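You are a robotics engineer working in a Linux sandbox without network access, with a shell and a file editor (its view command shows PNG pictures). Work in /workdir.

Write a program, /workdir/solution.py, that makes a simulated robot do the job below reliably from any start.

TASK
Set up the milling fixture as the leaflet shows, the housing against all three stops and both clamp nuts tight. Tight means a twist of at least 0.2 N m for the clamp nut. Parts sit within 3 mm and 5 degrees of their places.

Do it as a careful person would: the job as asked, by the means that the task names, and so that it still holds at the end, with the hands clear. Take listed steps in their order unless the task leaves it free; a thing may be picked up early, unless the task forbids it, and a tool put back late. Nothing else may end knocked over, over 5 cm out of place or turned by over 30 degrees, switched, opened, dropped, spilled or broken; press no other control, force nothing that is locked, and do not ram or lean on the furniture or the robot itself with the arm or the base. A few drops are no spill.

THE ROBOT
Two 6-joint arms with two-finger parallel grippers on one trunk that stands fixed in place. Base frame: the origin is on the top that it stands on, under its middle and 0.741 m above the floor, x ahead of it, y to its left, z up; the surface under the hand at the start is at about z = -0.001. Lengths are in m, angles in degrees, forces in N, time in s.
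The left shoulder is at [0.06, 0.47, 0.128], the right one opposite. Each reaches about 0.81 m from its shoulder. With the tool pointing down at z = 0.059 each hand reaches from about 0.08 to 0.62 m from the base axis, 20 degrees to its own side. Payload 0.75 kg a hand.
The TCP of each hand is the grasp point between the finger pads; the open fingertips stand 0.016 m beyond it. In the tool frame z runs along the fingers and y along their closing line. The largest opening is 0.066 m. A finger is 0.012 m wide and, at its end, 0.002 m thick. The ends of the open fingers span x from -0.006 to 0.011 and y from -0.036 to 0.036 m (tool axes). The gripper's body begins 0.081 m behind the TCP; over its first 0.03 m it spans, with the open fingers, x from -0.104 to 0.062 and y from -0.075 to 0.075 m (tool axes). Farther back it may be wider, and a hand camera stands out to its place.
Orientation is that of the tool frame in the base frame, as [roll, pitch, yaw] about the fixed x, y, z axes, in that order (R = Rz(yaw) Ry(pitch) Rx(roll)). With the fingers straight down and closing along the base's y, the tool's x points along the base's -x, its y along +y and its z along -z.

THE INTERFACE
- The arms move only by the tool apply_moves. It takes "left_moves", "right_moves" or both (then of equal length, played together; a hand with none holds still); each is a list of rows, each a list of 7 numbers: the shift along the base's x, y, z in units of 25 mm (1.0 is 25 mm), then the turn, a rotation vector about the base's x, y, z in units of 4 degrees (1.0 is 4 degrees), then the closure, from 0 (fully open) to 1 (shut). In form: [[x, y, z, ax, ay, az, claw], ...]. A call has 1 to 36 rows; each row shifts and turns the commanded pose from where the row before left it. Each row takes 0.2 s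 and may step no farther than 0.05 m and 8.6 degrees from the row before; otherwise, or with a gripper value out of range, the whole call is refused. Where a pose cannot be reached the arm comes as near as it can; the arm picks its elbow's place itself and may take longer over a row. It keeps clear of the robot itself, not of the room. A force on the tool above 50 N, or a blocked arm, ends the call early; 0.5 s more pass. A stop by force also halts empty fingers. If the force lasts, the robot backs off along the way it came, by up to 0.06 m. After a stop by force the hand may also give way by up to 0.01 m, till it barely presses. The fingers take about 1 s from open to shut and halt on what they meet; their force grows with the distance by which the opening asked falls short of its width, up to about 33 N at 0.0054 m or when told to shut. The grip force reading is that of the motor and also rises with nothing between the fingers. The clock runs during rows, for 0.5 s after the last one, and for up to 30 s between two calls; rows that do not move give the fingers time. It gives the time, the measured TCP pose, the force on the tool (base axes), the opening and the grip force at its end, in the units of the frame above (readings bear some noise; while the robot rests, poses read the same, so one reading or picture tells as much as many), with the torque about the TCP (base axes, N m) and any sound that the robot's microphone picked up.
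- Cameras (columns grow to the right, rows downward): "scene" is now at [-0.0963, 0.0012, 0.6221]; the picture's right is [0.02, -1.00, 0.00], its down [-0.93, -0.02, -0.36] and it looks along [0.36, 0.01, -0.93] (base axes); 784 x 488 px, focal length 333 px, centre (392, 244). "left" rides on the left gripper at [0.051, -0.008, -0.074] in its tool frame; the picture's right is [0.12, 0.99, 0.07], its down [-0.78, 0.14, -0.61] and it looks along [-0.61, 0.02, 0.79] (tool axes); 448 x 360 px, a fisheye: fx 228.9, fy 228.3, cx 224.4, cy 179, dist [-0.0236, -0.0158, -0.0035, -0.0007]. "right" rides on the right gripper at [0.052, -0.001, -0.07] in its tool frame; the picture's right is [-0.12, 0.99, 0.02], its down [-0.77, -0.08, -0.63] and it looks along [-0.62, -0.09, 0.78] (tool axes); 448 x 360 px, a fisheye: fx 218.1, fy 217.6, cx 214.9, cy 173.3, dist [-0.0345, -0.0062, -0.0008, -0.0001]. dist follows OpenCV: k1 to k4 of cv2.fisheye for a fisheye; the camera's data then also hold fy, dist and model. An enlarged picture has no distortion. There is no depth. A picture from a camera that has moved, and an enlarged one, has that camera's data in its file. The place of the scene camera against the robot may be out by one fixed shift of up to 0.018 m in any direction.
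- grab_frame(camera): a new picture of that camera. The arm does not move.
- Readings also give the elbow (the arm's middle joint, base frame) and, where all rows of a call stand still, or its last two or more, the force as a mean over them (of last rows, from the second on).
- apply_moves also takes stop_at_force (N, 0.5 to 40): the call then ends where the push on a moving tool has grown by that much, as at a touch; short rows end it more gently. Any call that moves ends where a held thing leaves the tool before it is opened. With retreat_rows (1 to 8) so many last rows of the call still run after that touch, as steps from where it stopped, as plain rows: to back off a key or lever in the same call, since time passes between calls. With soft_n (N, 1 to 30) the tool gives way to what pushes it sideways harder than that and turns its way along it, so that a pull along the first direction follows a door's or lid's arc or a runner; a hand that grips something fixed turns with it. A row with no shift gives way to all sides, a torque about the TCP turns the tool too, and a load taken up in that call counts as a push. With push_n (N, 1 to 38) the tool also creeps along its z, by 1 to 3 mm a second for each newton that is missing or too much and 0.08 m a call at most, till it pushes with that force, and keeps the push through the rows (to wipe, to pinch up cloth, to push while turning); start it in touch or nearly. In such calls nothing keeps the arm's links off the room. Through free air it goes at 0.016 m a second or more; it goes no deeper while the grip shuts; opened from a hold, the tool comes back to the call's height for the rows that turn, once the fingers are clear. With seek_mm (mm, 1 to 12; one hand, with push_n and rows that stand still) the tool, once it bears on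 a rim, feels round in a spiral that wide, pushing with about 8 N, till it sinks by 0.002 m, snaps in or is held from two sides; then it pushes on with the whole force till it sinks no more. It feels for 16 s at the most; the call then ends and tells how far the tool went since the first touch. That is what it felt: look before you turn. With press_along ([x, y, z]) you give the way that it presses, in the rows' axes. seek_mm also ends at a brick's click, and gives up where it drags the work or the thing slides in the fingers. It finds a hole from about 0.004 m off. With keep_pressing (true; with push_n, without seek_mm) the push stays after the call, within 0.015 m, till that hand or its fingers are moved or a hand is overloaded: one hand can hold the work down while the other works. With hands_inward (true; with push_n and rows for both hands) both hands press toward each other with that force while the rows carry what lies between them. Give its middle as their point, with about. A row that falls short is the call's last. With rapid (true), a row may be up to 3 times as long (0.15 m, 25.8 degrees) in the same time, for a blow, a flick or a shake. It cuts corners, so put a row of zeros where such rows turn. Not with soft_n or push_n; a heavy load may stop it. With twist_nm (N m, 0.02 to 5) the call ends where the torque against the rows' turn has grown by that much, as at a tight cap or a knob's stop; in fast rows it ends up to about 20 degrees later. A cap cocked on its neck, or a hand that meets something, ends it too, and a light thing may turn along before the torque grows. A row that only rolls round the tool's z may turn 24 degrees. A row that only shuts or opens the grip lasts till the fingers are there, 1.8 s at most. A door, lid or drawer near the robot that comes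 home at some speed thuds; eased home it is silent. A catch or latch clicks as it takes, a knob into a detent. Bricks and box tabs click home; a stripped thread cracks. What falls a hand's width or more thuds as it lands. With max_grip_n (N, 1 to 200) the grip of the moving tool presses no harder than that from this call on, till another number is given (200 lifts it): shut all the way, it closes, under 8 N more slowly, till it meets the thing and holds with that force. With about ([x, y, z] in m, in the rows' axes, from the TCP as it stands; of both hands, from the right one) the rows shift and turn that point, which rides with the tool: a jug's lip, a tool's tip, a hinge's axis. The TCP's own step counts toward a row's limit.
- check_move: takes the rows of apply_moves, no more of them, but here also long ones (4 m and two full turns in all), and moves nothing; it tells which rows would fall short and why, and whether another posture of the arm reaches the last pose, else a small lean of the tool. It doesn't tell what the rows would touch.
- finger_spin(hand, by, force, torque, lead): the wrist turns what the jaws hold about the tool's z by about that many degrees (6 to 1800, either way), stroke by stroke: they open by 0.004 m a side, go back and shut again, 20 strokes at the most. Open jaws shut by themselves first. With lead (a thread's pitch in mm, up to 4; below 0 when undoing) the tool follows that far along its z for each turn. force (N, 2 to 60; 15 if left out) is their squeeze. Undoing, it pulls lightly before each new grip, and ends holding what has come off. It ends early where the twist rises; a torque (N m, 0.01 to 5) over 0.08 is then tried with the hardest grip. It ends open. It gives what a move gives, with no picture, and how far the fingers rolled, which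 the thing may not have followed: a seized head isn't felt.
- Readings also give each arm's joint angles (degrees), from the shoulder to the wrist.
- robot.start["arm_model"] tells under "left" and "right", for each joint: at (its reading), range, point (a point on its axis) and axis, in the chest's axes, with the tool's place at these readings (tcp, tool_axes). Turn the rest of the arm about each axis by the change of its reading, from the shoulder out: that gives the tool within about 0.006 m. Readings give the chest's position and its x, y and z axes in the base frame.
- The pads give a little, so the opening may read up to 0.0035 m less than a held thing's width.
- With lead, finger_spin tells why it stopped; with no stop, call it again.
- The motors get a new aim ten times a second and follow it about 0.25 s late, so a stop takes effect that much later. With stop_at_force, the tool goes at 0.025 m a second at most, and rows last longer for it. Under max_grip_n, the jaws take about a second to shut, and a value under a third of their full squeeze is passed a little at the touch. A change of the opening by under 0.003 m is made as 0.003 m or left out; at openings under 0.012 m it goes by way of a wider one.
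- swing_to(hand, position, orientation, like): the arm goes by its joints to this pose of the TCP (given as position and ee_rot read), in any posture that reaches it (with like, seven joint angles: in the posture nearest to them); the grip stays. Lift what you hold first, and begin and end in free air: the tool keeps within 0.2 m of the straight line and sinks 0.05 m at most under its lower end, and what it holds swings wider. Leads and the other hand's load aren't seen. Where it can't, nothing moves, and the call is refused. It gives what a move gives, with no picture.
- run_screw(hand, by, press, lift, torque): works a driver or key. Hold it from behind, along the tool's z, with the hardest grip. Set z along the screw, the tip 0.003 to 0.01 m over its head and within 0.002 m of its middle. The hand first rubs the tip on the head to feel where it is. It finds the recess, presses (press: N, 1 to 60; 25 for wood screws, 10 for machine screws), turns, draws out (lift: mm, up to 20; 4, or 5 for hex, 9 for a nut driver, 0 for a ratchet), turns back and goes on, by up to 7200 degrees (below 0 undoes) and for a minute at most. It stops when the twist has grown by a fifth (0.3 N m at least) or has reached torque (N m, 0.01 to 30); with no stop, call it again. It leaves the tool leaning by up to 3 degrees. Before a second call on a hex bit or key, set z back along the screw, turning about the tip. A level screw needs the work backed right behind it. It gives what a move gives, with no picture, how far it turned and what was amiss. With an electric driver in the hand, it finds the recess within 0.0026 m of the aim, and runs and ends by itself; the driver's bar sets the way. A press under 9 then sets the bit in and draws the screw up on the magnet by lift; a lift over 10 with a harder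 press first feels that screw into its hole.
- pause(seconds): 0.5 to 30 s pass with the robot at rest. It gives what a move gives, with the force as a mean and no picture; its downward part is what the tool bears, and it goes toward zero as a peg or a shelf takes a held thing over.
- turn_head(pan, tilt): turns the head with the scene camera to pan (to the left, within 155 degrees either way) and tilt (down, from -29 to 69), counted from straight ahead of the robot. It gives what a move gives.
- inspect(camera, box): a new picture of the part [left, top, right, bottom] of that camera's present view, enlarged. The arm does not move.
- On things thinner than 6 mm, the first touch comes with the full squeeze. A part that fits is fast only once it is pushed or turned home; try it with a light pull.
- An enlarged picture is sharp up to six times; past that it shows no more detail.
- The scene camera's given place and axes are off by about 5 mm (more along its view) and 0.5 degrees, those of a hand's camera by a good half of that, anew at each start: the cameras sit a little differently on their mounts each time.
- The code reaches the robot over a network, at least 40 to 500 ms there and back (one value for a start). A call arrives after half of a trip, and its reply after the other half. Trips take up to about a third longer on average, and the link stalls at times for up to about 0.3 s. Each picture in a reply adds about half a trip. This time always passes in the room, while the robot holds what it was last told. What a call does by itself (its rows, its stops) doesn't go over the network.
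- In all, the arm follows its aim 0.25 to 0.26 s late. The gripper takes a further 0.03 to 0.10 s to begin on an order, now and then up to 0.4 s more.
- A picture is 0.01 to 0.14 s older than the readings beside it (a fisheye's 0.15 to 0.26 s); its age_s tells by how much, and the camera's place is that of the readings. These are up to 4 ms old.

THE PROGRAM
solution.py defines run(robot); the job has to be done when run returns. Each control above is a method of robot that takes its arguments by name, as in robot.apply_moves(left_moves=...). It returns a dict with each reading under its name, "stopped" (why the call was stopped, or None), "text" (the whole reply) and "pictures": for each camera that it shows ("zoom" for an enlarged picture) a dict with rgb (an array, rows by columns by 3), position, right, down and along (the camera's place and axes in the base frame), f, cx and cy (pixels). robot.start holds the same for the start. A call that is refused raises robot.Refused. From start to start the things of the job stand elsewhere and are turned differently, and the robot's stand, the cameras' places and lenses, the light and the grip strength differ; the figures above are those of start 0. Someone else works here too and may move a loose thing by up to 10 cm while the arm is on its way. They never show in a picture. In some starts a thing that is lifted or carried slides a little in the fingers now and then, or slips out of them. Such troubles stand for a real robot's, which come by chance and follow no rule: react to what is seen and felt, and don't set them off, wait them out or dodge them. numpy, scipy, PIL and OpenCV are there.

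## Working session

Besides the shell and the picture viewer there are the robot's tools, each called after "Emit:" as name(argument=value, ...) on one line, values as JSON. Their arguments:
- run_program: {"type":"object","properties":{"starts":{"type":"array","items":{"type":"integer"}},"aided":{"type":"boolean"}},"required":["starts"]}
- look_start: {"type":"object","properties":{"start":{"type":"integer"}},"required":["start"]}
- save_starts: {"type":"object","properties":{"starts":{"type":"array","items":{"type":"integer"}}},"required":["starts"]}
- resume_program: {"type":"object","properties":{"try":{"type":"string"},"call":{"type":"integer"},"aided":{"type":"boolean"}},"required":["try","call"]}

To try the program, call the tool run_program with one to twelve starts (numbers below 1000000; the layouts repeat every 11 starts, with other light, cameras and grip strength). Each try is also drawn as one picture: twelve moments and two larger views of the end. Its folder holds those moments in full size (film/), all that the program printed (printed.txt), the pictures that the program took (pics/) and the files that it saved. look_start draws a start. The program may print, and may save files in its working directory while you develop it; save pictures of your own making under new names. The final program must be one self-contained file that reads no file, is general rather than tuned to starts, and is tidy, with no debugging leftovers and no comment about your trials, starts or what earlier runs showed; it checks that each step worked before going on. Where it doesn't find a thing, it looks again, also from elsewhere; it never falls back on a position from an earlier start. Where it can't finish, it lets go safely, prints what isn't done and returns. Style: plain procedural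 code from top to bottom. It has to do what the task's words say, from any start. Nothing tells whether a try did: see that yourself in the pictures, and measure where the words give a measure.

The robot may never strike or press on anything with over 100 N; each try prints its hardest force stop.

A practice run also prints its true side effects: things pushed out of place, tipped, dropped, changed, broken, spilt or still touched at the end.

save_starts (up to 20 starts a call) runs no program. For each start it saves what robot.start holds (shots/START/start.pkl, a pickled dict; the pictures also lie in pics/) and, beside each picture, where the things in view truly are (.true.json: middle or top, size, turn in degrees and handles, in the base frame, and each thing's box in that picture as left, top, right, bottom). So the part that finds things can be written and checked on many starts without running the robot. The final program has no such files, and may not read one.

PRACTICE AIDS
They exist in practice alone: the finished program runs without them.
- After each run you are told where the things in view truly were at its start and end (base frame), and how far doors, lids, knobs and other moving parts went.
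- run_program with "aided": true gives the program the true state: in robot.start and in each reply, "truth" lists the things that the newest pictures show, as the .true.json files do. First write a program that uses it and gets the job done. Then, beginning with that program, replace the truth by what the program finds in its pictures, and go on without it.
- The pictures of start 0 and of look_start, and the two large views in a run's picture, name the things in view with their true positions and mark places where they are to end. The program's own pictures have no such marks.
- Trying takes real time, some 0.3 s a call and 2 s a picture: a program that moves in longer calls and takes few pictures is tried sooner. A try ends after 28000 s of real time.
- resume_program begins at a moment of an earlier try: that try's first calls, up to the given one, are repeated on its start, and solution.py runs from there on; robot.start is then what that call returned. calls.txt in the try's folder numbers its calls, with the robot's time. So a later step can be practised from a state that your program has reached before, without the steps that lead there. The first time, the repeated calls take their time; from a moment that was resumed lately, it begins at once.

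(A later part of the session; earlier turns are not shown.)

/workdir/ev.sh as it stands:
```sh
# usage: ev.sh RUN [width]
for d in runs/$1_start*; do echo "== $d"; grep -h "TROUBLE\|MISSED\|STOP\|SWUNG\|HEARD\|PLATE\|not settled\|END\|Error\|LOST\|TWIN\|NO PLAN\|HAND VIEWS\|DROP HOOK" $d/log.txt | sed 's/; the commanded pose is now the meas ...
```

Emit:
run_program(starts=[36,37,38,39,40,41,42,43,44,45,46])

```text
start 36: the program ran to its end; ended at 1543 s after 1018 calls; force stops 0; side effects: none; picture: runs/034_start36/film.png
truly, at the start (base frame, m): fixture plate middle [0.171, -0.028, 0.037], turned -76.0 degrees; rest pad middle [0.182, 0.291, 0.015], turned -152.0 degrees; rest pad middle [0.062, 0.252, 0.015], turned -169.0 degrees; rest pad middle [0.182, 0.242, 0.015], turned -164.0 degrees; stop pin middle [0.072, 0.3, 0.022], turned -143.0 degrees; stop pin middle [0.053, 0.205, 0.022], turned 31.0 degrees; stop pin middle [0.182, 0.194, 0.022], turned 113.0 degrees; heel post middle [0.339, -0.187, 0.029], turned 170.0 degrees; heel post middle [0.348, -0.235, 0.029], turned -97.0 degrees; setting block middle [0.361, -0.302, 0.023], turned 101.0 degrees; bearing housing middle [0.218, -0.258, 0.01], turned -84.0 degrees; strap clamp middle [0.016, -0.238, 0.002], turned -87.0 degrees; strap clamp middle [0.214, -0.432, 0.002], turned -87.0 degrees; clamp nut middle [0.081, 0.139, 0.003], turned -111.0 degrees; clamp nut middle [-0.045, 0.083, 0.003], turned -42.0 degrees; leaflet middle [0.394, 0.109, 0.124], turned -77.0 degrees
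truly, at the end (base frame, m): fixture plate middle [0.17, -0.029, 0.037], turned -76.0 degrees; rest pad middle [0.145, 0.003, 0.017], turned 162.0 degrees; rest pad middle [0.179, 0.011, 0.017], turned -155.0 degrees; rest pad middle [0.179, -0.065, 0.017], turned -165.0 degrees; stop pin middle [0.136, 0.024, 0.024], turned -133.0 degrees; stop pin middle [0.199, 0.012, 0.024], turned 137.0 degrees; stop pin middle [0.215, -0.052, 0.024], turned 70.0 degrees; heel post middle [0.143, 0.083, 0.031], turned -131.0 degrees; heel post middle [0.198, -0.14, 0.031], turned -20.0 degrees; setting block middle [0.144, -0.117, 0.024], turned -76.0 degrees; bearing housing middle [0.171, -0.027, 0.043], turned -76.0 degrees; strap clamp middle [0.151, 0.049, 0.064], turned -76.0 degrees; strap clamp middle [0.189, -0.106, 0.064], turned 104.0 degrees; clamp nut middle [0.151, 0.049, 0.077], turned -67.0 degrees; clamp nut middle [0.19, -0.106, 0.077], turned -22.0 degrees; heel block middle [0.349, -0.256, 0.005], turned -79.0 degrees

start 37: the program ran to its end; ended at 1235 s after 997 calls; force stops 0; side effects: none; picture: runs/034_start37/film.png
truly, at the start (base frame, m): fixture plate middle [0.201, 0.024, 0.039], turned -89.0 degrees; rest pad middle [0.166, 0.323, 0.017], turned 16.0 degrees; rest pad middle [0.169, 0.277, 0.017], turned -39.0 degrees; rest pad middle [0.172, 0.23, 0.017], turned 39.0 degrees; stop pin middle [0.306, -0.14, 0.024], turned -2.0 degrees; stop pin middle [0.306, -0.186, 0.024], turned -20.0 degrees; stop pin middle [0.302, 0.335, 0.024], turned 51.0 degrees; heel post middle [0.301, 0.242, 0.031], turned 88.0 degrees; heel post middle [0.302, 0.288, 0.031], turned 37.0 degrees; setting block middle [0.307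, -0.252, 0.025], turned 90.0 degrees; bearing housing middle [0.186, -0.242, 0.013], turned -59.0 degrees; strap clamp middle [0.009, -0.196, 0.005], turned -84.0 degrees; strap clamp middle [0.085, -0.224, 0.005], turned -98.0 degrees; clamp nut middle [0.033, 0.267, 0.006], turned -80.0 degrees; clamp nut middle [0.027, 0.173, 0.006], turned -53.0 degrees; heel block middle [0.307, -0.205, 0.008], turned -90.0 degrees
truly, at the end (base frame, m): fixture plate middle [0.201, 0.024, 0.039], turned -89.0 degrees; rest pad middle [0.184, 0.059, 0.019], turned -28.0 degrees; rest pad middle [0.217, 0.06, 0.019], turned -37.0 degrees; rest pad middle [0.202, -0.012, 0.019], turned 55.0 degrees; stop pin middle [0.236, 0.056, 0.026], turned -115.0 degrees; stop pin middle [0.237, -0.007, 0.026], turned -18.0 degrees; stop pin middle [0.18, 0.08, 0.026], turned 35.0 degrees; heel post middle [0.203, -0.087, 0.033], turned 29.0 degrees; heel post middle [0.199, 0.134, 0.033], turned -6.0 degrees; setting block middle [0.158, -0.054, 0.026], turned -88.0 degrees; bearing housing middle [0.202, 0.025, 0.044], turned -89.0 degrees; strap clamp middle [0.2, 0.101, 0.064], turned -89.0 degrees; strap clamp middle [0.202, -0.054, 0.064], turned 91.0 degrees; clamp nut middle [0.2, 0.1, 0.077], turned -49.0 degrees; clamp nut middle [0.203, -0.053, 0.077], turned -15.0 degrees; stop block middle [0.3, 0.29, 0.008], turned -90.0 degrees

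start 38: the program ran to its end; ended at 1454 s after 944 calls; force stops 0; side effects: none; picture: runs/034_start38/film.png
truly, at the start (base frame, m): fixture plate middle [0.208, -0.028, 0.038], turned -97.0 degrees; rest pad middle [0.153, 0.321, 0.015], turned -121.0 degrees; rest pad middle [0.142, 0.272, 0.015], turned -80.0 degrees; rest pad middle [0.262, 0.216, 0.015], turned 58.0 degrees; stop pin middle [0.277, -0.341, 0.022], turned -153.0 degrees; stop pin middle [0.13, 0.224, 0.022], turned 52.0 degrees; stop pin middle [0.281, 0.262, 0.022], turned 78.0 degrees; heel post middle [0.277, -0.291, 0.03], turned -85.0 degrees; heel post middle [0.3, 0.308, 0.03], turned -107.0 degrees; setting block middle [0.275, -0.411, 0.023], turned 89.0 degrees; bearing housing middle [0.174, -0.275, 0.01], turned -81.0 degrees; strap clamp middle [0.033, -0.188, 0.001], turned -84.0 degrees; strap clamp middle [-0.006, -0.31, 0.001], turned -73.0 degrees; clamp nut middle [-0.009, 0.277, 0.003], turned -89.0 degrees; clamp nut middle [0.059, 0.222, 0.003], turned -87.0 degrees; leaflet middle [0.468, 0.059, 0.121], turned -91.0 degrees
truly, at the end (base frame, m): fixture plate middle [0.208, -0.027, 0.038], turned -97.0 degrees; rest pad middle [0.195, 0.012, 0.017], turned -171.0 degrees; rest pad middle [0.231, 0.008, 0.017], turned -88.0 degrees; rest pad middle [0.204, -0.065, 0.017], turned 52.0 degrees; stop pin middle [0.242, -0.066, 0.024], turned -176.0 degrees; stop pin middle [0.25, 0.002, 0.024], turned 135.0 degrees; stop pin middle [0.194, 0.035, 0.024], turned 27.0 degrees; heel post middle [0.194, -0.144, 0.032], turned -46.0 degrees; heel post middle [0.223, 0.089, 0.032], turned -175.0 degrees; setting block middle [0.151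, -0.103, 0.025], turned -97.0 degrees; bearing housing middle [0.209, -0.026, 0.044], turned -97.0 degrees; strap clamp middle [0.218, 0.055, 0.065], turned -97.0 degrees; strap clamp middle [0.199, -0.109, 0.065], turned 83.0 degrees; clamp nut middle [0.218, 0.054, 0.078], turned 65.0 degrees; clamp nut middle [0.198, -0.108, 0.078], turned -89.0 degrees; heel block middle [0.271, -0.365, 0.005], turned -91.0 degrees

start 39: the program ran to its end; ended at 3682 s after 1346 calls; force stops 0; side effects: none; picture: runs/034_start39/film.png
truly, at the start (base frame, m): fixture plate middle [0.155, 0.006, 0.042], turned -84.0 degrees; rest pad middle [0.158, 0.235, 0.019], turned -76.0 degrees; rest pad middle [0.127, 0.274, 0.019], turned 142.0 degrees; rest pad middle [0.263, 0.323, 0.019], turned 101.0 degrees; stop pin middle [0.096, 0.314, 0.026], turned -7.0 degrees; stop pin middle [0.333, -0.234, 0.026], turned 66.0 degrees; stop pin middle [0.272, 0.223, 0.026], turned 173.0 degrees; heel post middle [0.328, -0.184, 0.034], turned 82.0 degrees; heel post middle [0.268, 0.273, 0.034], turned 41.0 degrees; setting block middle [0.341, -0.303, 0.027], turned 96.0 degrees; bearing housing middle [0.251, -0.274, 0.014], turned -78.0 degrees; strap clamp middle [0.135, -0.254, 0.005], turned -103.0 degrees; strap clamp middle [0.158, -0.374, 0.005], turned -29.0 degrees; clamp nut middle [-0.018, 0.236, 0.007], turned -98.0 degrees; clamp nut middle [0.017, 0.162, 0.007], turned -106.0 degrees; leaflet middle [0.468, -0.005, 0.132], turned -86.0 degrees
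truly, at the end (base frame, m): fixture plate middle [0.155, 0.006, 0.042], turned -84.0 degrees; rest pad middle [0.159, -0.032, 0.021], turned -86.0 degrees; rest pad middle [0.17, 0.046, 0.021], turned 131.0 degrees; rest pad middle [0.134, 0.042, 0.021], turned 62.0 degrees; stop pin middle [0.128, 0.064, 0.028], turned -63.0 degrees; stop pin middle [0.197, -0.024, 0.028], turned 40.0 degrees; stop pin middle [0.19, 0.044, 0.028], turned -107.0 degrees; heel post middle [0.167, -0.111, 0.036], turned 132.0 degrees; heel post middle [0.144, 0.123, 0.036], turned 1.0 degrees; setting block middle [0.116, -0.08, 0.029], turned -84.0 degrees; bearing housing middle [0.156, 0.007, 0.048], turned -84.0 degrees; strap clamp middle [0.147, 0.089, 0.069], turned -84.0 degrees; strap clamp middle [0.158, -0.374, 0.005], turned -29.0 degrees; clamp nut middle [-0.018, 0.236, 0.007], turned -98.0 degrees; clamp nut middle [0.017, 0.162, 0.007], turned -106.0 degrees; stop block middle [0.263, 0.278, 0.009], turned -84.0 degrees
Not done: the strap at (82, 0) mm on the plate.
Not done: the nut at (-82, 0) mm on the plate.
Not done: the nut at (82, 0) mm on the plate.

start 40: the program ran to its end; ended at 1363 s after 1031 calls; force stops 0; side effects: none; picture: runs/034_start40/film.png
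truly, at the start (base frame, m): fixture plate middle [0.193, -0.095, 0.035], turned -90.0 degrees; rest pad middle [0.342, 0.198, 0.013], turned -14.0 degrees; rest pad middle [0.178, 0.245, 0.013], turned 45.0 degrees; rest pad middle [0.195, 0.2, 0.013], turned 0.0 degrees; stop pin middle [0.359, 0.153, 0.02], turned -19.0 degrees; stop pin middle [0.323, -0.364, 0.02], turned 107.0 degrees; stop pin middle [0.161, 0.29, 0.02], turned 120.0 degrees; heel post middle [0.325, 0.243, 0.028], turned -64.0 degrees; heel post middle [0.317, -0.411, 0.028], turned 65.0 degrees; setting block middle [0.308, -0.478, 0.021], turned 82.0 degrees; bearing housing middle [0.143, -0.316, 0.009], turned -63.0 degrees; strap clamp middle [-0.005, -0.21, 0.0], turned -63.0 degrees; strap clamp middle [0.185, -0.518, 0.0], turned -85.0 degrees; clamp nut middle [0.052, 0.187, 0.002], turned -54.0 degrees; clamp nut middle [0.116, 0.099, 0.002], turned -62.0 degrees; heel block middle [0.315, -0.431, 0.004], turned -98.0 degrees
truly, at the end (base frame, m): fixture plate middle [0.193, -0.095, 0.035], turned -90.0 degrees; rest pad middle [0.192, -0.131, 0.015], turned -13.0 degrees; stop pin middle [0.229, -0.062, 0.022], turned 27.0 degrees; stop pin middle [0.229, -0.127, 0.022], turned 59.0 degrees; stop pin middle [0.173, -0.037, 0.022], turned 91.0 degrees; heel post middle [0.193, 0.018, 0.03], turned -110.0 degrees; heel post middle [0.192, -0.208, 0.03], turned 140.0 degrees; setting block middle [0.146, -0.173, 0.023], turned -91.0 degrees; bearing housing middle [0.193, -0.094, 0.041], turned -90.0 degrees; strap clamp middle [0.193, -0.016, 0.062], turned -90.0 degrees; strap clamp middle [0.192, -0.174, 0.062], turned 90.0 degrees; clamp nut middle [0.193, -0.016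, 0.075], turned 34.0 degrees; clamp nut middle [0.192, -0.174, 0.075], turned 174.0 degrees; heel block middle [0.312, -0.43, 0.004], turned -99.0 degrees; pad block middle [0.175, 0.254, 0.004], turned -69.0 degrees; stop block middle [0.339, 0.201, 0.004], turned -69.0 degrees

start 41: the program ran to its end; ended at 1172 s after 955 calls; force stops 0; side effects: none; picture: runs/034_start41/film.png
truly, at the start (base frame, m): fixture plate middle [0.199, 0.017, 0.036], turned -89.0 degrees; rest pad middle [0.169, 0.354, 0.011], turned -8.0 degrees; rest pad middle [0.171, 0.301, 0.011], turned -26.0 degrees; rest pad middle [0.173, 0.248, 0.011], turned -5.0 degrees; stop pin middle [0.297, 0.394, 0.019], turned -50.0 degrees; stop pin middle [0.284, 0.343, 0.019], turned -175.0 degrees; stop pin middle [0.271, 0.291, 0.019], turned -60.0 degrees; heel post middle [0.324, -0.201, 0.027], turned -71.0 degrees; heel post middle [0.324, -0.254, 0.027], turned -36.0 degrees; setting block middle [0.325, -0.328, 0.02], turned 91.0 degrees; bearing housing middle [0.18, -0.214, 0.007], turned -121.0 degrees; strap clamp middle [0.018, -0.157, -0.003], turned -98.0 degrees; strap clamp middle [0.112, -0.313, -0.003], turned -119.0 degrees; clamp nut middle [0.018, 0.167, -0.001], turned -59.0 degrees; clamp nut middle [0.075, 0.173, -0.001], turned -82.0 degrees; leaflet middle [0.518, 0.058, 0.122], turned -86.0 degrees
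truly, at the end (base frame, m): fixture plate middle [0.199, 0.017, 0.036], turned -89.0 degrees; stop pin middle [0.175, 0.081, 0.021], turned -49.0 degrees; stop pin middle [0.239, 0.054, 0.021], turned -160.0 degrees; stop pin middle [0.24, -0.018, 0.021], turned -1.0 degrees; heel post middle [0.197, 0.143, 0.029], turned -40.0 degrees; heel post middle [0.2, -0.108, 0.029], turned 24.0 degrees; setting block middle [0.149, -0.071, 0.022], turned -89.0 degrees; bearing housing middle [0.199, 0.018, 0.042], turned -89.0 degrees; strap clamp middle [0.197, 0.105, 0.065], turned -89.0 degrees; strap clamp middle [0.2, -0.07, 0.065], turned 91.0 degrees; clamp nut middle [0.2, -0.07, 0.079], turned 83.0 degrees; clamp nut middle [0.197, 0.104, 0.079], turned -108.0 degrees; stop block middle [0.282, 0.344, 0.001], turned -103.0 degrees; pad block middle [0.17, 0.303, 0.001], turned -88.0 degrees; heel block middle [0.32, -0.278, 0.001], turned -89.0 degrees; test indicator case middle [0.537, 0.469, 0.006], turned -91.0 degrees

start 42: the program ran to its end; ended at 1404 s after 1015 calls; force stops 0; side effects: none; picture: runs/034_start42/film.png
truly, at the start (base frame, m): fixture plate middle [0.145, -0.011, 0.034], turned -82.0 degrees; rest pad middle [0.306, -0.136, 0.013], turned -110.0 degrees; rest pad middle [0.066, 0.305, 0.013], turned -172.0 degrees; rest pad middle [0.219, 0.295, 0.013], turned -59.0 degrees; stop pin middle [0.078, 0.213, 0.019], turned 15.0 degrees; stop pin middle [0.194, 0.256, 0.019], turned -73.0 degrees; stop pin middle [0.072, 0.259, 0.019], turned 145.0 degrees; heel post middle [0.169, 0.217, 0.027], turned -9.0 degrees; heel post middle [0.31, -0.182, 0.027], turned 5.0 degrees; setting block middle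 [0.316, -0.247, 0.02], turned 95.0 degrees; bearing housing middle [0.199, -0.308, 0.008], turned -72.0 degrees; strap clamp middle [0.1, -0.275, 0.0], turned -60.0 degrees; strap clamp middle [0.0, -0.312, 0.0], turned -72.0 degrees; clamp nut middle [-0.074, 0.098, 0.002], turned -72.0 degrees; clamp nut middle [0.065, 0.137, 0.002], turned -125.0 degrees; leaflet middle [0.451, -0.016, 0.136], turned -85.0 degrees
truly, at the end (base frame, m):

start 43: the program ran to its end; ended at 1617 s after 1026 calls; force stops 0; side effects: none; picture: runs/034_start43/film.png
truly, at the start (base frame, m): fixture plate middle [0.186, 0.007, 0.038], turned -84.0 degrees; rest pad middle [0.199, 0.319, 0.014], turned 22.0 degrees; rest pad middle [0.204, 0.266, 0.014], turned -56.0 degrees; rest pad middle [0.208, 0.213, 0.014], turned -10.0 degrees; stop pin middle [0.303, 0.255, 0.021], turned -115.0 degrees; stop pin middle [0.308, 0.202, 0.021], turned -76.0 degrees; stop pin middle [0.313, 0.149, 0.021], turned -87.0 degrees; heel post middle [0.35, -0.209, 0.03], turned -38.0 degrees; heel post middle [0.354, -0.262, 0.03], turned -29.0 degrees; setting block middle [0.36, -0.337, 0.022], turned 95.0 degrees; bearing housing middle [0.263, -0.282, 0.009], turned -101.0 degrees; strap clamp middle [0.02, -0.241, -0.001], turned -103.0 degrees; strap clamp middle [0.251, -0.404, -0.001], turned -89.0 degrees; clamp nut middle [0.07, 0.271, 0.001], turned -93.0 degrees; clamp nut middle [-0.041, 0.179, 0.001], turned -99.0 degrees; leaflet middle [0.505, -0.001, 0.117], turned -86.0 degrees
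truly, at the end (base frame, m): fixture plate middle [0.186, 0.006, 0.038], turned -84.0 degrees; rest pad middle [0.163, 0.044, 0.016], turned -32.0 degrees; rest pad middle [0.201, 0.049, 0.016], turned -60.0 degrees; rest pad middle [0.19, -0.034, 0.016], turned 13.0 degrees; stop pin middle [0.157, 0.068, 0.023], turned -122.0 degrees; stop pin middle [0.223, 0.047, 0.023], turned -39.0 degrees; stop pin middle [0.23, -0.025, 0.023], turned -35.0 degrees; heel post middle [0.173, 0.131, 0.032], turned 28.0 degrees; heel post middle [0.199, -0.118, 0.032], turned 38.0 degrees; setting block middle [0.144, -0.086, 0.024], turned -84.0 degrees; bearing housing middle [0.187, 0.007, 0.045], turned -84.0 degrees; strap clamp middle [0.177, 0.094, 0.067], turned -83.0 degrees; strap clamp middle [0.195, -0.08, 0.067], turned 96.0 degrees; clamp nut middle [0.177, 0.093, 0.082], turned -47.0 degrees; clamp nut middle [0.195, -0.08, 0.082], turned 12.0 degrees; heel block middle [0.353, -0.286, 0.004], turned -85.0 degrees

start 44: the program ran to its end; ended at 1823 s after 1247 calls; force stops 0; side effects: none; picture: runs/034_start44/film.png
truly, at the start (base frame, m): fixture plate middle [0.202, 0.007, 0.04], turned -85.0 degrees; rest pad middle [0.136, 0.337, 0.018], turned 147.0 degrees; rest pad middle [0.221, 0.249, 0.018], turned -45.0 degrees; rest pad middle [0.116, 0.243, 0.018], turned 106.0 degrees; stop pin middle [0.217, 0.344, 0.024], turned -6.0 degrees; stop pin middle [0.219, 0.297, 0.024], turned -167.0 degrees; stop pin middle [0.126, 0.29, 0.024], turned 90.0 degrees; heel post middle [0.309, -0.182, 0.032], turned 157.0 degrees; heel post middle [0.312, -0.23, 0.032], turned 26.0 degrees; setting block middle [0.316, -0.297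, 0.025], turned 93.0 degrees; bearing housing middle [0.186, -0.215, 0.013], turned -73.0 degrees; strap clamp middle [0.059, -0.222, 0.005], turned -77.0 degrees; strap clamp middle [0.192, -0.346, 0.005], turned -121.0 degrees; clamp nut middle [0.035, 0.28, 0.006], turned -123.0 degrees; clamp nut middle [0.039, 0.124, 0.006], turned -87.0 degrees; leaflet middle [0.437, 0.117, 0.135], turned -96.0 degrees
truly, at the end (base frame, m): fixture plate middle [0.201, 0.007, 0.04], turned -85.0 degrees; rest pad middle [0.181, 0.042, 0.02], turned 106.0 degrees; rest pad middle [0.216, 0.044, 0.02], turned -24.0 degrees; rest pad middle [0.204, -0.03, 0.02], turned 142.0 degrees; stop pin middle [0.177, 0.063, 0.027], turned -29.0 degrees; stop pin middle [0.235, 0.042, 0.026], turned -58.0 degrees; stop pin middle [0.241, -0.023, 0.026], turned 125.0 degrees; heel post middle [0.192, 0.12, 0.034], turned -167.0 degrees; heel post middle [0.211, -0.106, 0.034], turned 80.0 degrees; setting block middle [0.162, -0.076, 0.027], turned -85.0 degrees; bearing housing middle [0.202, 0.008, 0.046], turned -85.0 degrees; strap clamp middle [0.195, 0.086, 0.066], turned -85.0 degrees; strap clamp middle [0.208, -0.072, 0.066], turned 97.0 degrees; clamp nut middle [0.195, 0.085, 0.079], turned 5.0 degrees; clamp nut middle [0.208, -0.072, 0.079], turned 112.0 degrees; stop block middle [0.214, 0.303, 0.009], turned -88.0 degrees

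start 45: the program ran to its end; ended at 1206 s after 966 calls; force stops 0; side effects: none; picture: runs/034_start45/film.png
truly, at the start (base frame, m): fixture plate middle [0.181, 0.053, 0.036], turned -82.0 degrees; rest pad middle [0.174, 0.353, 0.013], turned -122.0 degrees; rest pad middle [0.154, 0.306, 0.013], turned -112.0 degrees; rest pad middle [0.135, 0.258, 0.013], turned 99.0 degrees; stop pin middle [0.288, 0.307, 0.02], turned 177.0 degrees; stop pin middle [0.294, 0.256, 0.02], turned 154.0 degrees; stop pin middle [0.301, 0.205, 0.02], turned 82.0 degrees; heel post middle [0.371, -0.126, 0.028], turned -73.0 degrees; heel post middle [0.369, -0.177, 0.028], turned 25.0 degrees; setting block middle [0.365, -0.249, 0.021], turned 87.0 degrees; bearing housing middle [0.191, -0.263, 0.008], turned -88.0 degrees; strap clamp middle [0.019, -0.117, -0.001], turned -97.0 degrees; strap clamp middle [0.102, -0.295, -0.001], turned -106.0 degrees; clamp nut middle [0.008, 0.314, 0.0], turned -56.0 degrees; clamp nut middle [0.01, 0.173, 0.0], turned -104.0 degrees; leaflet middle [0.492, 0.191, 0.123], turned -78.0 degrees
truly, at the end (base frame, m): fixture plate middle [0.181, 0.053, 0.036], turned -82.0 degrees; rest pad middle [0.158, 0.089, 0.015], turned -174.0 degrees; rest pad middle [0.194, 0.094, 0.015], turned -119.0 degrees; rest pad middle [0.186, 0.014, 0.015], turned 123.0 degrees; stop pin middle [0.151, 0.111, 0.022], turned 154.0 degrees; stop pin middle [0.215, 0.093, 0.022], turned -170.0 degrees; stop pin middle [0.224, 0.023, 0.022], turned 119.0 degrees; heel post middle [0.165, 0.173, 0.03], turned -20.0 degrees; heel post middle [0.197, -0.067, 0.03], turned 78.0 degrees; setting block middle [0.143, -0.037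, 0.023], turned -82.0 degrees; bearing housing middle [0.181, 0.054, 0.043], turned -82.0 degrees; strap clamp middle [0.17, 0.137, 0.064], turned -82.0 degrees; strap clamp middle [0.192, -0.031, 0.064], turned 99.0 degrees; clamp nut middle [0.17, 0.136, 0.078], turned -72.0 degrees; clamp nut middle [0.192, -0.031, 0.078], turned -50.0 degrees; stop block middle [0.292, 0.259, 0.003], turned -82.0 degrees

start 46: the program ran to its end; ended at 1543 s after 950 calls; force stops 0; side effects: none; picture: runs/034_start46/film.png
truly, at the start (base frame, m): fixture plate middle [0.157, 0.0, 0.037], turned -86.0 degrees; rest pad middle [0.2, 0.308, 0.015], turned 26.0 degrees; rest pad middle [0.118, 0.244, 0.015], turned 97.0 degrees; rest pad middle [0.188, 0.262, 0.015], turned -38.0 degrees; stop pin middle [0.114, 0.291, 0.022], turned 68.0 degrees; stop pin middle [0.286, -0.274, 0.022], turned -166.0 degrees; stop pin middle [0.123, 0.197, 0.022], turned -128.0 degrees; heel post middle [0.276, -0.228, 0.029], turned -144.0 degrees; heel post middle [0.213, 0.353, 0.029], turned -76.0 degrees; setting block middle [0.3, -0.339, 0.022], turned 102.0 degrees; bearing housing middle [0.16, -0.278, 0.011], turned -115.0 degrees; strap clamp middle [-0.038, -0.199, 0.002], turned -65.0 degrees; strap clamp middle [0.103, -0.237, 0.002], turned -114.0 degrees; clamp nut middle [0.012, 0.267, 0.004], turned -50.0 degrees; clamp nut middle [0.037, 0.147, 0.004], turned -64.0 degrees; leaflet middle [0.391, 0.052, 0.14], turned -91.0 degrees
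truly, at the end (base frame, m): fixture plate middle [0.157, 0.0, 0.037], turned -86.0 degrees; rest pad middle [0.137, 0.035, 0.017], turned -29.0 degrees; rest pad middle [0.171, 0.037, 0.017], turned -4.0 degrees; stop pin middle [0.133, 0.055, 0.024], turned 64.0 degrees; stop pin middle [0.195, -0.03, 0.023], turned 151.0 degrees; stop pin middle [0.19, 0.035, 0.023], turned -48.0 degrees; heel post middle [0.165, -0.111, 0.031], turned -123.0 degrees; heel post middle [0.148, 0.111, 0.031], turned -132.0 degrees; setting block middle [0.117, -0.08, 0.024], turned -85.0 degrees; bearing housing middle [0.157, 0.001, 0.043], turned -86.0 degrees; strap clamp middle [0.151, 0.078, 0.062], turned -85.0 degrees; strap clamp middle [0.162, -0.077, 0.062], turned 95.0 degrees; clamp nut middle [0.151, 0.077, 0.075], turned -101.0 degrees; clamp nut middle [0.162, -0.077, 0.075], turned -5.0 degrees; heel block middle [0.287, -0.294, 0.006], turned -77.0 degrees; stop block middle [0.198, 0.311, 0.006], turned -106.0 degrees
```

```bash
cd /workdir; bash ev.sh 034 2>&1 | grep -v "END real" | cut -c1-150 | head -120
```

```text
== runs/034_start36
[360 514s] MISSED 1 12.28
[576 753s] MISSED 1 10.13
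[1017 1534s] END gaps 1017 -0.98(0.6)[ 0.8 -0.2] -0.42(0.5)[ 0.8 -0.3] -0.18(0.7)[-0.5 -0.7] H [-1. 0.9 -0.6] 0.51 0.83
== runs/034_start37
[179 194s] not settled 9 [ 0.34 -0.96 -0.49] [ 1.5 -5.3 -1.6]
[182 197s] MISSED 1 12.00
[771 920s] TROUBLE nut [(False, 39.699999999999996), (False, 66.0)]
[996 1227s] END gaps 996 0.86(0.4)[-0. -0.3] -0.04(0.6)[ 0.1 -1.2] -0.38(0.4)[ 0.1 -0.7] H [-0.8 -0.7 0. ] 0.70 0.81
== runs/034_start38
[428 589s] MISSED 1 12.58
[943 1445s] END gaps 943 -0.86(0.5)[ 0.4 -0.4] -0.33(0.5)[ 0.3 -0.3] -0.26(0.7)[-0.6 -0.6] H [-1.2 0.8 -0.3] 0.58 0.85
== runs/034_start39
[476 554s] STOP right row 4: the held thing left the tool [-1.1 0.8 -2.3]
[476 554s] TROUBLE strap [(False, 26.8), (True, 0.0)]
[598 774s] NO PLAN strap 0 95 [-114.45 -368.18 -0.13] up [0. 0. 1.]
[598 774s] TROUBLE strap [(False, 26.8), (False, 65.8)]
[609 782s] LOST strap [-114.45 -368.18 -0.13]
[651 999s] HAND VIEWS
[678 1083s] NO PLAN strap 0 100 [76.66 90.54 11.67] up [ 0. -1. 0.]
[678 1083s] TROUBLE strap [(False, 65.8), (False, 65.8)]
[690 1106s] LOST strap [76.66 90.54 11.67]
[735 1316s] HAND VIEWS
[803 1566s] TROUBLE strap [(False, 65.8), (False, 65.8)]
[857 1797s] HAND VIEWS
[883 1883s] NO PLAN strap 0 100 [76.69 90.64 11.68] up [ 0. -1. 0.]
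[883 1883s] TROUBLE strap [(False, 65.8), (False, 65.8)]
[895 1906s] LOST strap [76.69 90.64 11.68]
[939 2131s] HAND VIEWS
[966 2213s] NO PLAN strap 0 100 [76.7 90.65 11.68] up [ 0. -1. 0.]
[966 2213s] TROUBLE strap [(False, 65.8), (False, 65.8)]
[978 2236s] LOST strap [76.7 90.65 11.68]
[1020 2443s] HAND VIEWS
[1053 2550s] NO PLAN strap 0 100 [76.48 90.54 11.64] up [ 0. -1. 0.]
[1053 2550s] TROUBLE strap [(False, 65.8), (False, 65.8)]
[1065 2574s] LOST strap [76.48 90.54 11.64]
[1073 2628s] NO PLAN strap 0 100 [122.69 -3.33 64.61] up [0. 1. 0.01]
[1085 2669s] TROUBLE strap [(False, 65.8), (False, 2.6)]
[1097 2677s] LOST strap [122.69 -3.33 64.61]
[1140 2895s] HAND VIEWS
[1176 3013s] NO PLAN strap 0 100 [76.58 91.73 11.66] up [-0. 1. 0.]
[1176 3013s] TROUBLE strap [(False, 65.8), (False, 66.0)]
[1188 3036s] LOST strap [76.58 91.73 11.66]
[1230 3245s] HAND VIEWS
[1257 3326s] NO PLAN strap 0 100 [76.62 91.57 11.68] up [-0. 1. 0.]
[1257 3326s] TROUBLE strap [(False, 65.8), (False, 66.0)]
[1269 3349s] LOST strap [76.62 91.57 11.68]
[1311 3554s] HAND VIEWS
[1345 3674s] END gaps 1345 -0.35(0.6)[-0.4 1.3] -0.32(0.5)[0.1 0.9] 0.22(0.8)[-1.3 0.5] H [-1.5 1.9 -0.3] 0.66 0.72
== runs/034_start40
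[254 299s] MISSED 1 11.09
[446 538s] MISSED 1 13.04
[452 544s] MISSED 2 13.22
[463 554s] MISSED 3 13.63
[517 610s] MISSED 1 9.67
[1030 1355s] END gaps 1030 -0.31(0.6)[ 0.2 -0.4] -0.49(0.5)[ 0. -0.6] 0.23(0.7)[-0.7 -0.7] H [-1. 0.4 0. ] 0.61 0.79
== runs/034_start41
[431 453s] MISSED 1 14.22
[519 544s] MISSED 1 11.88
[954 1164s] END gaps 954 -1.24(0.3)[-0.2 1.3] -0.54(0.6)[1.2 2. ] -0.08(0.8)[0.3 2.8] H [-0.3 3.1 -0. ] 0.57 0.76
== runs/034_start42
[177 218s] MISSED 1 13.20
[183 225s] MISSED 2 13.15
[324 387s] TROUBLE housing [(False, 28.1), (False, 65.3)]
[1014 1396s] END gaps 1014 0.33(0.5)[0.7 0. ] -0.68(0.6)[ 1.4 -0. ] 0.19(0.7)[0.3 0.2] H [-0.3 0.6 0.9] 0.54 0.83
== runs/034_start43
[299 408s] TROUBLE housing [(False, 31.0), (False, 66.0)]
[393 546s] MISSED 1 13.47
[1025 1608s] END gaps 1025 -0.94(0.5)[ 0.7 -0.3] 0.18(0.6)[ 0.6 -0.3] -0.74(0.7)[-0.4 -0.6] H [-1.3 0.6 -1. ] 0.58 0.77
== runs/034_start44
[197 214s] STOP left row 5: the held thing left the tool [ 1.2 -2. 0.5]
[197 214s] TROUBLE stop pin [(True, 0.0), (False, 66.10000000000001)]
[208 217s] LOST stop pin [214.05 344.19 17.85]
[253 324s] MISSED 1 15.05
[337 409s] MISSED 1 13.48
[346 418s] MISSED 2 13.22
[355 426s] MISSED 3 11.95
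[503 584s] TROUBLE setting block [(False, 29.0), (False, 52.0)]
[564 694s] TROUBLE strap [(False, 29.0), (False, 36.900000000000006)]
[585 750s] STOP right row 22: the arm was blocked (upper arm on something outside) [ 0.8 5.4 -0.9]
[585 750s] TROUBLE strap [(False, 29.0), (False, 36.900000000000006)]
[586 751s] STOP right row 2: the arm was blocked (upper arm on something outside) [2.1 5. 0.1]
[596 751s] LOST strap [ 124.6 -290.95 -1.16]
[605 807s] STOP right row 22: the arm was blocked (upper arm on something outside) [ 0.1 -1.2 -1.5]
[605 807s] TROUBLE strap [(False, 29.0), (False, 36.900000000000006)]
[617 811s] LOST strap [ 124.89 -291.2 -1.35]
[626 862s] STOP right row 22: the arm was blocked (upper arm on something outside) [ 0.5 -0.7 -1.6]
[626 862s] TROUBLE strap [(False, 29.0), (False, 36.900000000000006)]
[627 863s] STOP right row 1: the arm was blocked (upper arm on something outside) [1.6 1.3 0.1]
[637 863s] LOST strap [ 124.73 -291.06 -1.32]
[646 918s] STOP right row 22: the arm was blocked (upper arm on something outside) [-0.1 -0.2 -2. ]
[646 918s] TROUBLE strap [(False, 29.0), (False, 36.900000000000006)]
[658 924s] LOST strap [ 124.63 -290.94 -1.34]
[667 974s] STOP right row 22: the arm was blocked (upper arm on something outside) [-0.5 -2. -1.8]
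[667 974s] TROUBLE strap [(False, 29.0), (False, 36.900000000000006)]
[669 976s] STOP right row 1: the arm was blocked (upper arm on something outside) [0.7 1.7 0.1]
[679 976s] LOST strap [ 124.61 -291.59 -1.12]
[1246 1816s] END gaps 1246 1.73(0.5)[1.4 1.2] -0.20(0.6)[ 0.7 -1.5] -0.76(0.6)[-0. -1.6] H [-1. -0.4 -0.6] 0.53 0.77
== runs/034_start45
[390 417s] MISSED 1 13.85
[478 507s] MISSED 1 11.22
[965 1198s] END gaps 965 2.59(0.4)[-0. 0.9] -0.51(0.5)[ 0.3 -2. ] -0.02(0.6)[-1.1 -2. ] H [-1.8 -1.1 0.2] 0.58 0.75
== runs/034_start46
[131 200s] MISSED 1 12.17
[441 657s] MISSED 1 12.64
[949 1534s] END gaps 949 0.07(0.6)[-0.1 -0.2] 0.28(0.5)[ 0.6 -0.1] 0.07(0.7)[-0.6 -0.5] H [-1. 0.2 -0.1] 0.61 0.83
```

```bash
cd /workdir && for s in 36 37 38 39 40 41 42 43 44 45 46; do echo == $s; grep -E "placed housing| gaps" runs/034_start$s/log.txt | uniq | tr -s ' ' | sed -E 's/\([0-9.]+\)\[[^]]*\]//g' | cut -c1-110; done
```

```text
== 36
[328 465s] placed housing [-0.89 1.3 0.01] -0.13
[334 475s] after housing gaps 334 -0.38 -0.30 0.21 H [-1.4 1.7 -0.5] 0.57 0.73
[486 684s] after strap gaps 486 -0.46 -0.84 0.11 H [-1.1 0.9 -0.1] 0.64 0.73
[595 776s] after strap gaps 595 -1.02 -0.67 0.10 H [-0.9 1. -0.5] 0.62 0.77
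[604 793s] placed housing [-0.75 0.56 0.07] 0.03
[609 810s] after housing gaps 609 -0.64 -0.63 0.09 H [-1. 0.8 -0.1] 0.61 0.76
[623 843s] after strap gaps 623 -0.36 -0.66 0.06 H [-1.1 0.8 0.1] 0.62 0.77
[635 864s] after strap gaps 635 -0.24 -0.68 -0.01 H [-1.2 0.7 0.3] 0.62 0.77
[799 1160s] after nut gaps 799 -0.51 -0.68 -0.15 H [-0.9 1. -0.1] 0.62 0.82
[1012 1519s] after nut gaps 1012 0.05 -0.37 0.06 H [-1.1 0.3 0.3] 0.58 0.81
[1017 1534s] END gaps 1017 -0.98 -0.42 -0.18 H [-1. 0.9 -0.6] 0.51 0.83
== 37
[351 387s] placed housing [-0.6 0.4 -0.07] -0.47
[356 394s] after housing gaps 356 0.34 -0.11 0.50 H [-1.2 -0.2 -0.2] 0.73 0.73
[518 574s] after strap gaps 518 0.03 -0.22 0.42 H [-0.8 -0.5 0.1] 0.70 0.73
[556 623s] after strap gaps 556 -0.06 -0.30 -0.08 H [-0.9 0.3 0.1] 0.66 0.77
[564 631s] placed housing [-0.66 0.41 -0.49] -0.13
[568 637s] after housing gaps 568 -0.10 -0.34 0.13 H [-0.7 0.4 -0. ] 0.70 0.77
[583 666s] after strap gaps 583 -0.04 -0.21 0.05 H [-0.7 1.4 0. ] 0.65 0.78
[595 681s] after strap gaps 595 -0.07 -0.23 0.43 H [-0.5 0.4 0. ] 0.69 0.77
[743 903s] after nut gaps 743 2.83 0.58 0.24 H [-1. -1.5 0.1] 0.67 0.78
[990 1212s] after nut gaps 990 -0.17 -0.07 0.39 H [-0.7 0.3 -0.1] 0.68 0.81
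[996 1227s] END gaps 996 0.86 -0.04 -0.38 H [-0.8 -0.7 0. ] 0.70 0.81
== 38
[332 454s] placed housing [-0.4 0.4 -0.13] 0.07
[338 463s] after housing gaps 338 -0.20 -0.43 -0.13 H [-1. 0.5 0.3] 0.67 0.74
[494 671s] after strap gaps 494 -0.08 -0.35 0.07 H [-1. 0.5 0.4] 0.67 0.73
[532 730s] after strap gaps 532 -0.18 -0.53 -0.02 H [-1.1 0.5 0.3] 0.67 0.78
[541 747s] placed housing [-0.18 0.45 -0.23] -0.05
[548 766s] after housing gaps 548 -0.17 -0.25 0.16 H [-0.8 0.4 0.3] 0.66 0.76
[564 800s] after strap gaps 564 -0.13 -0.19 0.10 H [-0.9 0.3 0.3] 0.65 0.77
[576 818s] after strap gaps 576 -0.29 -0.34 0.12 H [-0.9 0.5 0.2] 0.71 0.77
[732 1098s] after nut gaps 732 -0.89 -0.45 -0.33 H [-0.9 0.8 -0.4] 0.62 0.81
[937 1428s] after nut gaps 937 -0.03 -0.21 -0.02 H [-1.3 0.3 0.3] 0.65 0.86
[943 1445s] END gaps 943 -0.86 -0.33 -0.26 H [-1.2 0.8 -0.3] 0.58 0.85
== 39
[344 398s] placed housing [-0.69 0.7 -0.03] -0.27
[349 406s] after housing gaps 349 0.17 -0.58 0.37 H [-1.4 0.8 0. ] 0.68 0.73
[598 774s] after strap gaps 598 -1.20 -0.59 -0.23 H [-1.9 1.3 -0.5] 0.63 0.66
[1345 3674s] END gaps 1345 -0.35 -0.32 0.22 H [-1.5 1.9 -0.3] 0.66 0.72
== 40
[342 410s] placed housing [-0.88 0.69 0.06] 0.28
[346 416s] after housing gaps 346 -0.10 -0.37 0.52 H [-1.2 0.9 0.1] 0.63 0.62
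[535 631s] after strap gaps 535 -0.29 -0.62 0.20 H [-1.1 0.3 0.2] 0.62 0.67
[599 700s] after strap gaps 599 -0.03 -0.57 -0.99 H [-0.9 0.2 0.3] 0.61 0.71
[607 709s] placed housing [-1.05 1.06 0.1 ] -0.05
[612 716s] after housing gaps 612 -0.58 -0.74 0.57 H [-0.6 0.6 -0. ] 0.61 0.74
[627 749s] after strap gaps 627 -0.34 -0.56 0.25 H [-0.7 0.5 0.2] 0.60 0.70
[640 766s] after strap gaps 640 0.25 -0.60 0.45 H [-0.8 0.5 0.1] 0.62 0.71
[862 1083s] after nut gaps 862 -0.24 -0.61 0.12 H [-0.7 0.4 0.1] 0.60 0.79
[1023 1338s] after nut gaps 1023 -0.53 -0.52 0.10 H [-1. 0.5 -0.1] 0.60 0.80
[1030 1355s] END gaps 1030 -0.31 -0.49 0.23 H [-1. 0.4 0. ] 0.61 0.79
== 41
[327 342s] placed housing [-0.9 1.1 -0.52] -0.20
[332 348s] after housing gaps 332 0.05 0.24 0.41 H [-1.8 0.8 -0.1] 0.78 0.72
[494 514s] after strap gaps 494 -1.16 -0.29 -0.40 H [-0.1 0.7 -0.7] 0.65 0.72
[540 570s] after strap gaps 540 -0.71 -0.01 0.12 H [-0.7 0.8 -0.4] 0.70 0.73
[548 578s] placed housing [-0.42 0.48 -0.42] 0.06
[553 585s] after housing gaps 553 -0.98 -0.38 -0.41 H [-2.4 2.5 -0.2] 0.66 0.72
[567 613s] after strap gaps 567 -0.61 -0.02 0.07 H [-0.9 0.8 -0.3] 0.72 0.73
[579 628s] after strap gaps 579 -0.04 -0.17 0.16 H [-1. 0.4 0.2] 0.72 0.74
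[734 864s] after nut gaps 734 0.22 0.30 0.84 H [-0.4 0.2 0.3] 0.72 0.64
[948 1149s] after nut gaps 948 0.09 0.19 0.13 H [-0.6 -0.6 0.2] 0.69 0.76
[954 1164s] END gaps 954 -1.24 -0.54 -0.08 H [-0.3 3.1 -0. ] 0.57 0.76
== 42
[380 466s] placed housing [ 0.07 0.22 -0.58] 0.19
[390 483s] placed housing [ 0.36 0.63 -0.1 ] 0.09
[409 508s] placed housing [0.26 0.69 0.04] 0.00
[417 515s] placed housing [0.05 0.64 0.16] 0.15
[435 538s] placed housing [0.02 0.47 0.09] 0.13
[443 557s] after housing gaps 443 -0.09 -0.34 0.29 H [-0.7 0.9 0.2] 0.70 0.78
[585 725s] after strap gaps 585 -0.04 -0.18 0.24 H [-0.7 0.6 0.3] 0.69 0.77
[628 781s] after strap gaps 628 -0.02 0.33 0.01 H [-0.8 0.2 -0. ] 0.67 0.80
[637 797s] placed housing [-0.19 -0.1 0.19] -0.11
[642 813s] after housing gaps 642 0.82 0.21 -0.08 H [-0.3 0.2 0.1] 0.57 0.78
[656 844s] after strap gaps 656 -0.07 0.17 -0.13 H [-0.8 0.3 -0. ] 0.56 0.79
[668 860s] after strap gaps 668 -0.11 0.21 0.01 H [-0.7 0.3 -0. ] 0.63 0.79
[810 1090s] after nut gaps 810 -0.86 -0.37 -0.74 H [ 0.4 0.4 -0.3] 0.53 0.80
[1008 1379s] after nut gaps 1008 -0.16 -0.21 -0.24 H [-1.4 0.5 0.3] 0.68 0.82
[1014 1396s] END gaps 1014 0.33 -0.68 0.19 H [-0.3 0.6 0.9] 0.54 0.83
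== 43
[358 495s] placed housing [-0.99 0.92 0.12] -0.16
[363 504s] after housing gaps 363 0.34 -0.27 0.51 H [-1.4 1.2 -0. ] 0.71 0.75
[526 724s] after strap gaps 526 -0.19 -0.35 0.16 H [-1.2 1.1 -0.6] 0.65 0.73
[564 780s] after strap gaps 564 -1.07 -0.38 -0.59 H [-1.4 0.9 -0.6] 0.61 0.71
[573 798s] placed housing [-0.59 0.14 0.27] -0.11
[579 816s] after housing gaps 579 0.05 -0.63 0.16 H [-1.1 0.5 0.5] 0.64 0.73
[594 849s] after strap gaps 594 0.02 -0.59 0.24 H [-1. 0.7 0.1] 0.65 0.73
[606 870s] after strap gaps 606 0.04 -0.31 0.16 H [-1.1 0.5 0.5] 0.64 0.72
[786 1205s] after nut gaps 786 0.25 -0.56 -0.03 H [-0.9 0.5 0.5] 0.63 0.73
[1018 1590s] after nut gaps 1018 -0.15 -0.04 -0.39 H [-1.2 0.3 -0.2] 0.65 0.78
[1025 1608s] END gaps 1025 -0.94 0.18 -0.74 H [-1.3 0.6 -1. ] 0.58 0.77
== 44
[412 490s] placed housing [-1.02 0.86 -0.19] -0.25
[416 497s] after housing gaps 416 -0.03 -0.47 0.04 H [-1.2 1.3 -0.4] 0.62 0.72
[736 1076s] after strap gaps 736 0.32 -0.39 0.26 H [-1. 0.4 0.3] 0.65 0.70
[783 1124s] after strap gaps 783 0.23 0.05 0.68 H [-0.2 1.2 0.2] 0.64 0.74
[792 1139s] placed housing [-0.6 0.23 0.27] 0.03
[797 1154s] after housing gaps 797 -0.93 -0.57 -1.87 H [-1.7 0.7 -0.4] 0.51 0.72
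[812 1183s] after strap gaps 812 0.56 -0.52 0.12 H [ 0.3 -0.2 0.1] 0.64 0.72
[824 1200s] after strap gaps 824 0.12 -0.40 0.15 H [-0.8 0.4 0.4] 0.59 0.71
[1004 1481s] after nut gaps 1004 -0.23 -0.56 -0.07 H [-0.5 0.8 0.2] 0.52 0.78
[1239 1799s] after nut gaps 1239 0.13 -0.15 -0.04 H [-1.1 0.4 0.1] 0.64 0.76
[1246 1816s] END gaps 1246 1.73 -0.20 -0.76 H [-1. -0.4 -0.6] 0.53 0.77
== 45
[316 340s] placed housing [-0.49 0.23 0.01] 0.09
[321 347s] after housing gaps 321 -0.22 -0.29 -0.54 H [-0.7 0.4 -0.1] 0.52 0.55
[500 532s] after strap gaps 500 0.63 -0.47 -0.35 H [-1.1 -0.5 0.1] 0.56 0.64
[547 581s] after strap gaps 547 0.15 -0.25 0.40 H [-0.4 0.3 -0.2] 0.61 0.70
[556 595s] placed housing [-0.59 0. 0.41] -0.22
[562 611s] after housing gaps 562 -0.38 -0.70 -0.62 H [-1.5 1. -0.4] 0.57 0.67
[576 639s] after strap gaps 576 -0.20 -0.55 -0.16 H [-1. 0.2 0.1] 0.57 0.69
[588 656s] after strap gaps 588 -0.47 0.18 -0.09 H [-0.9 0.4 -0. ] 0.60 0.68
[749 899s] after nut gaps 749 0.84 -0.29 -0.29 H [-1.3 -1. -0.1] 0.55 0.73
[959 1182s] after nut gaps 959 -0.18 -0.35 -0.06 H [-1.4 -0. 0.1] 0.58 0.74
[965 1198s] END gaps 965 2.59 -0.51 -0.02 H [-1.8 -1.1 0.2] 0.58 0.75
== 46
[335 498s] placed housing [-0.79 0.42 0.04] 0.02
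[342 509s] after housing gaps 342 -0.08 -0.45 0.21 H [-1.5 0.7 0.2] 0.71 0.75
[498 736s] after strap gaps 498 0.03 -0.45 0.11 H [-1.3 0.5 0.4] 0.68 0.73
[545 809s] after strap gaps 545 -1.18 0.03 -1.43 H [-2.5 1. 0. ] 0.70 0.75
[553 821s] placed housing [-0.76 0.46 -0.35] 0.14
[557 829s] after housing gaps 557 0.08 -0.42 0.11 H [-1.1 0.4 0.4] 0.69 0.78
[573 866s] after strap gaps 573 0.27 -0.11 0.64 H [-0.6 0.3 0.5] 0.63 0.77
[585 885s] after strap gaps 585 -0.63 0.03 0.17 H [-0.8 0.7 -0.3] 0.59 0.77
[734 1163s] after nut gaps 734 -0.04 -0.07 0.07 H [-0.9 0.4 0.3] 0.67 0.79
[943 1515s] after nut gaps 943 0.08 0.38 0.18 H [-0.8 0.1 -0.1] 0.63 0.80
[949 1534s] END gaps 949 0.07 0.28 0.07 H [-1. 0.2 -0.1] 0.61 0.83
```

```bash
cd /workdir && cat t34.py; cat t36.py; grep -n "found\|FOUND\|HAND" runs/034_start39/log.txt | head -30 | cut -c1-150; python3 t34.py 034_start39:158,-374,0:60-700
```

```text
# t34.py out run:x,y,z:from-to ... : crops round a point in scene and hand views
from dev import *
from lib import *
import sys
ims=[]
for a in sys.argv[1:]:
    r,p,rg=a.split(':');run='runs/%s_start%s'%tuple(r.split('_'));p=np.array(p.split(','),float);lo,hi=map(int,rg.split('-'));got=[]
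    for n in range(lo,hi+1):
        if not os.path.exists('%s/views/%03d.pkl'%(run,n)): continue
        v=lv(run,n);px=project(v,p)
        if in_picture(v,px,25): got.append((pixels_per_mm(v,p),'side' in v,v,px))
    for hand in (False,True):
        g=[x for x in got if x[1]==hand]
        if not g: continue
        z,_,v,px=max(g,key=lambda x:x[0]);k=300/(130*z)
        im=cv2.warpAffine(v['rgb'][:,:,::-1],np.array([[k,0,150-k*px[0]],[0,k,150-k*px[1]]]),(300,300),flags=cv2.INTER_CUBIC)
        cv2.putText(im,'%s %d'%(r,v['id']),(3,14),0,.5,(0,255,255),1);ims.append(im)
mont(ims,'v/a.png',4)
# offline re-survey + plan at a checkpoint after a drop: t36.py run_start ck firstview
from t31 import *
import time
lib.versus=lambda *a:''
for a in sys.argv[1:]:
    r,n,v0=a.split(':');run='%s_start%s'%tuple(r.split('_'));J=ck(run,int(n));step=open_steps(J)[0] if n!='666' else STEPS[-2];it=iter(range(int(v0),int(v0)+6))
    n0=min(int(os.path.basename(f)[2:-4]) for f in glob.glob('runs/'+run+'/ck*'));it0=iter(range(n0-5,n0+1));J['first tones']={}
    lib.scene_view=lambda *a:lv('runs/'+run,next(it0));table_views(J)
    lib.scene_view=lambda *a:lv('runs/'+run,next(it))
    J['things']=[t for t in J['things'] if t['done'] or t['kind']!=step[0]]
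    print('==',a);t0=time.time();survey(J,table_views(J),step);t1=time.time()
    for t in J['things']:
        if t['kind']==step[0] and not t['done'] and not upright(t['pose']):
            for i in range(5):
                c=plan_carry(J,t,step[1])
                if not c or c['seat']==step[1]: break
                t['pose']=seat_pose(J,c['seat'])
    print('times',t1-t0,time.time()-t1)
420:[651 999s] HAND VIEWS
499:[735 1316s] HAND VIEWS
606:[857 1797s] HAND VIEWS
685:[939 2131s] HAND VIEWS
772:[1020 2443s] HAND VIEWS
900:[1140 2895s] HAND VIEWS
990:[1230 3245s] HAND VIEWS
1079:[1311 3554s] HAND VIEWSTraceback (most recent call last):
  File "/workdir/t34.py", line 18, in <module>
    mont(ims,'v/a.png',4)
    ~~~~^^^^^^^^^^^^^^^^^
  File "/workdir/mont.py", line 5, in mont
    h=max(i.shape[0] for i in ims); w=max(i.shape[1] for i in ims)
ValueError: max() iterable argument is empty
```

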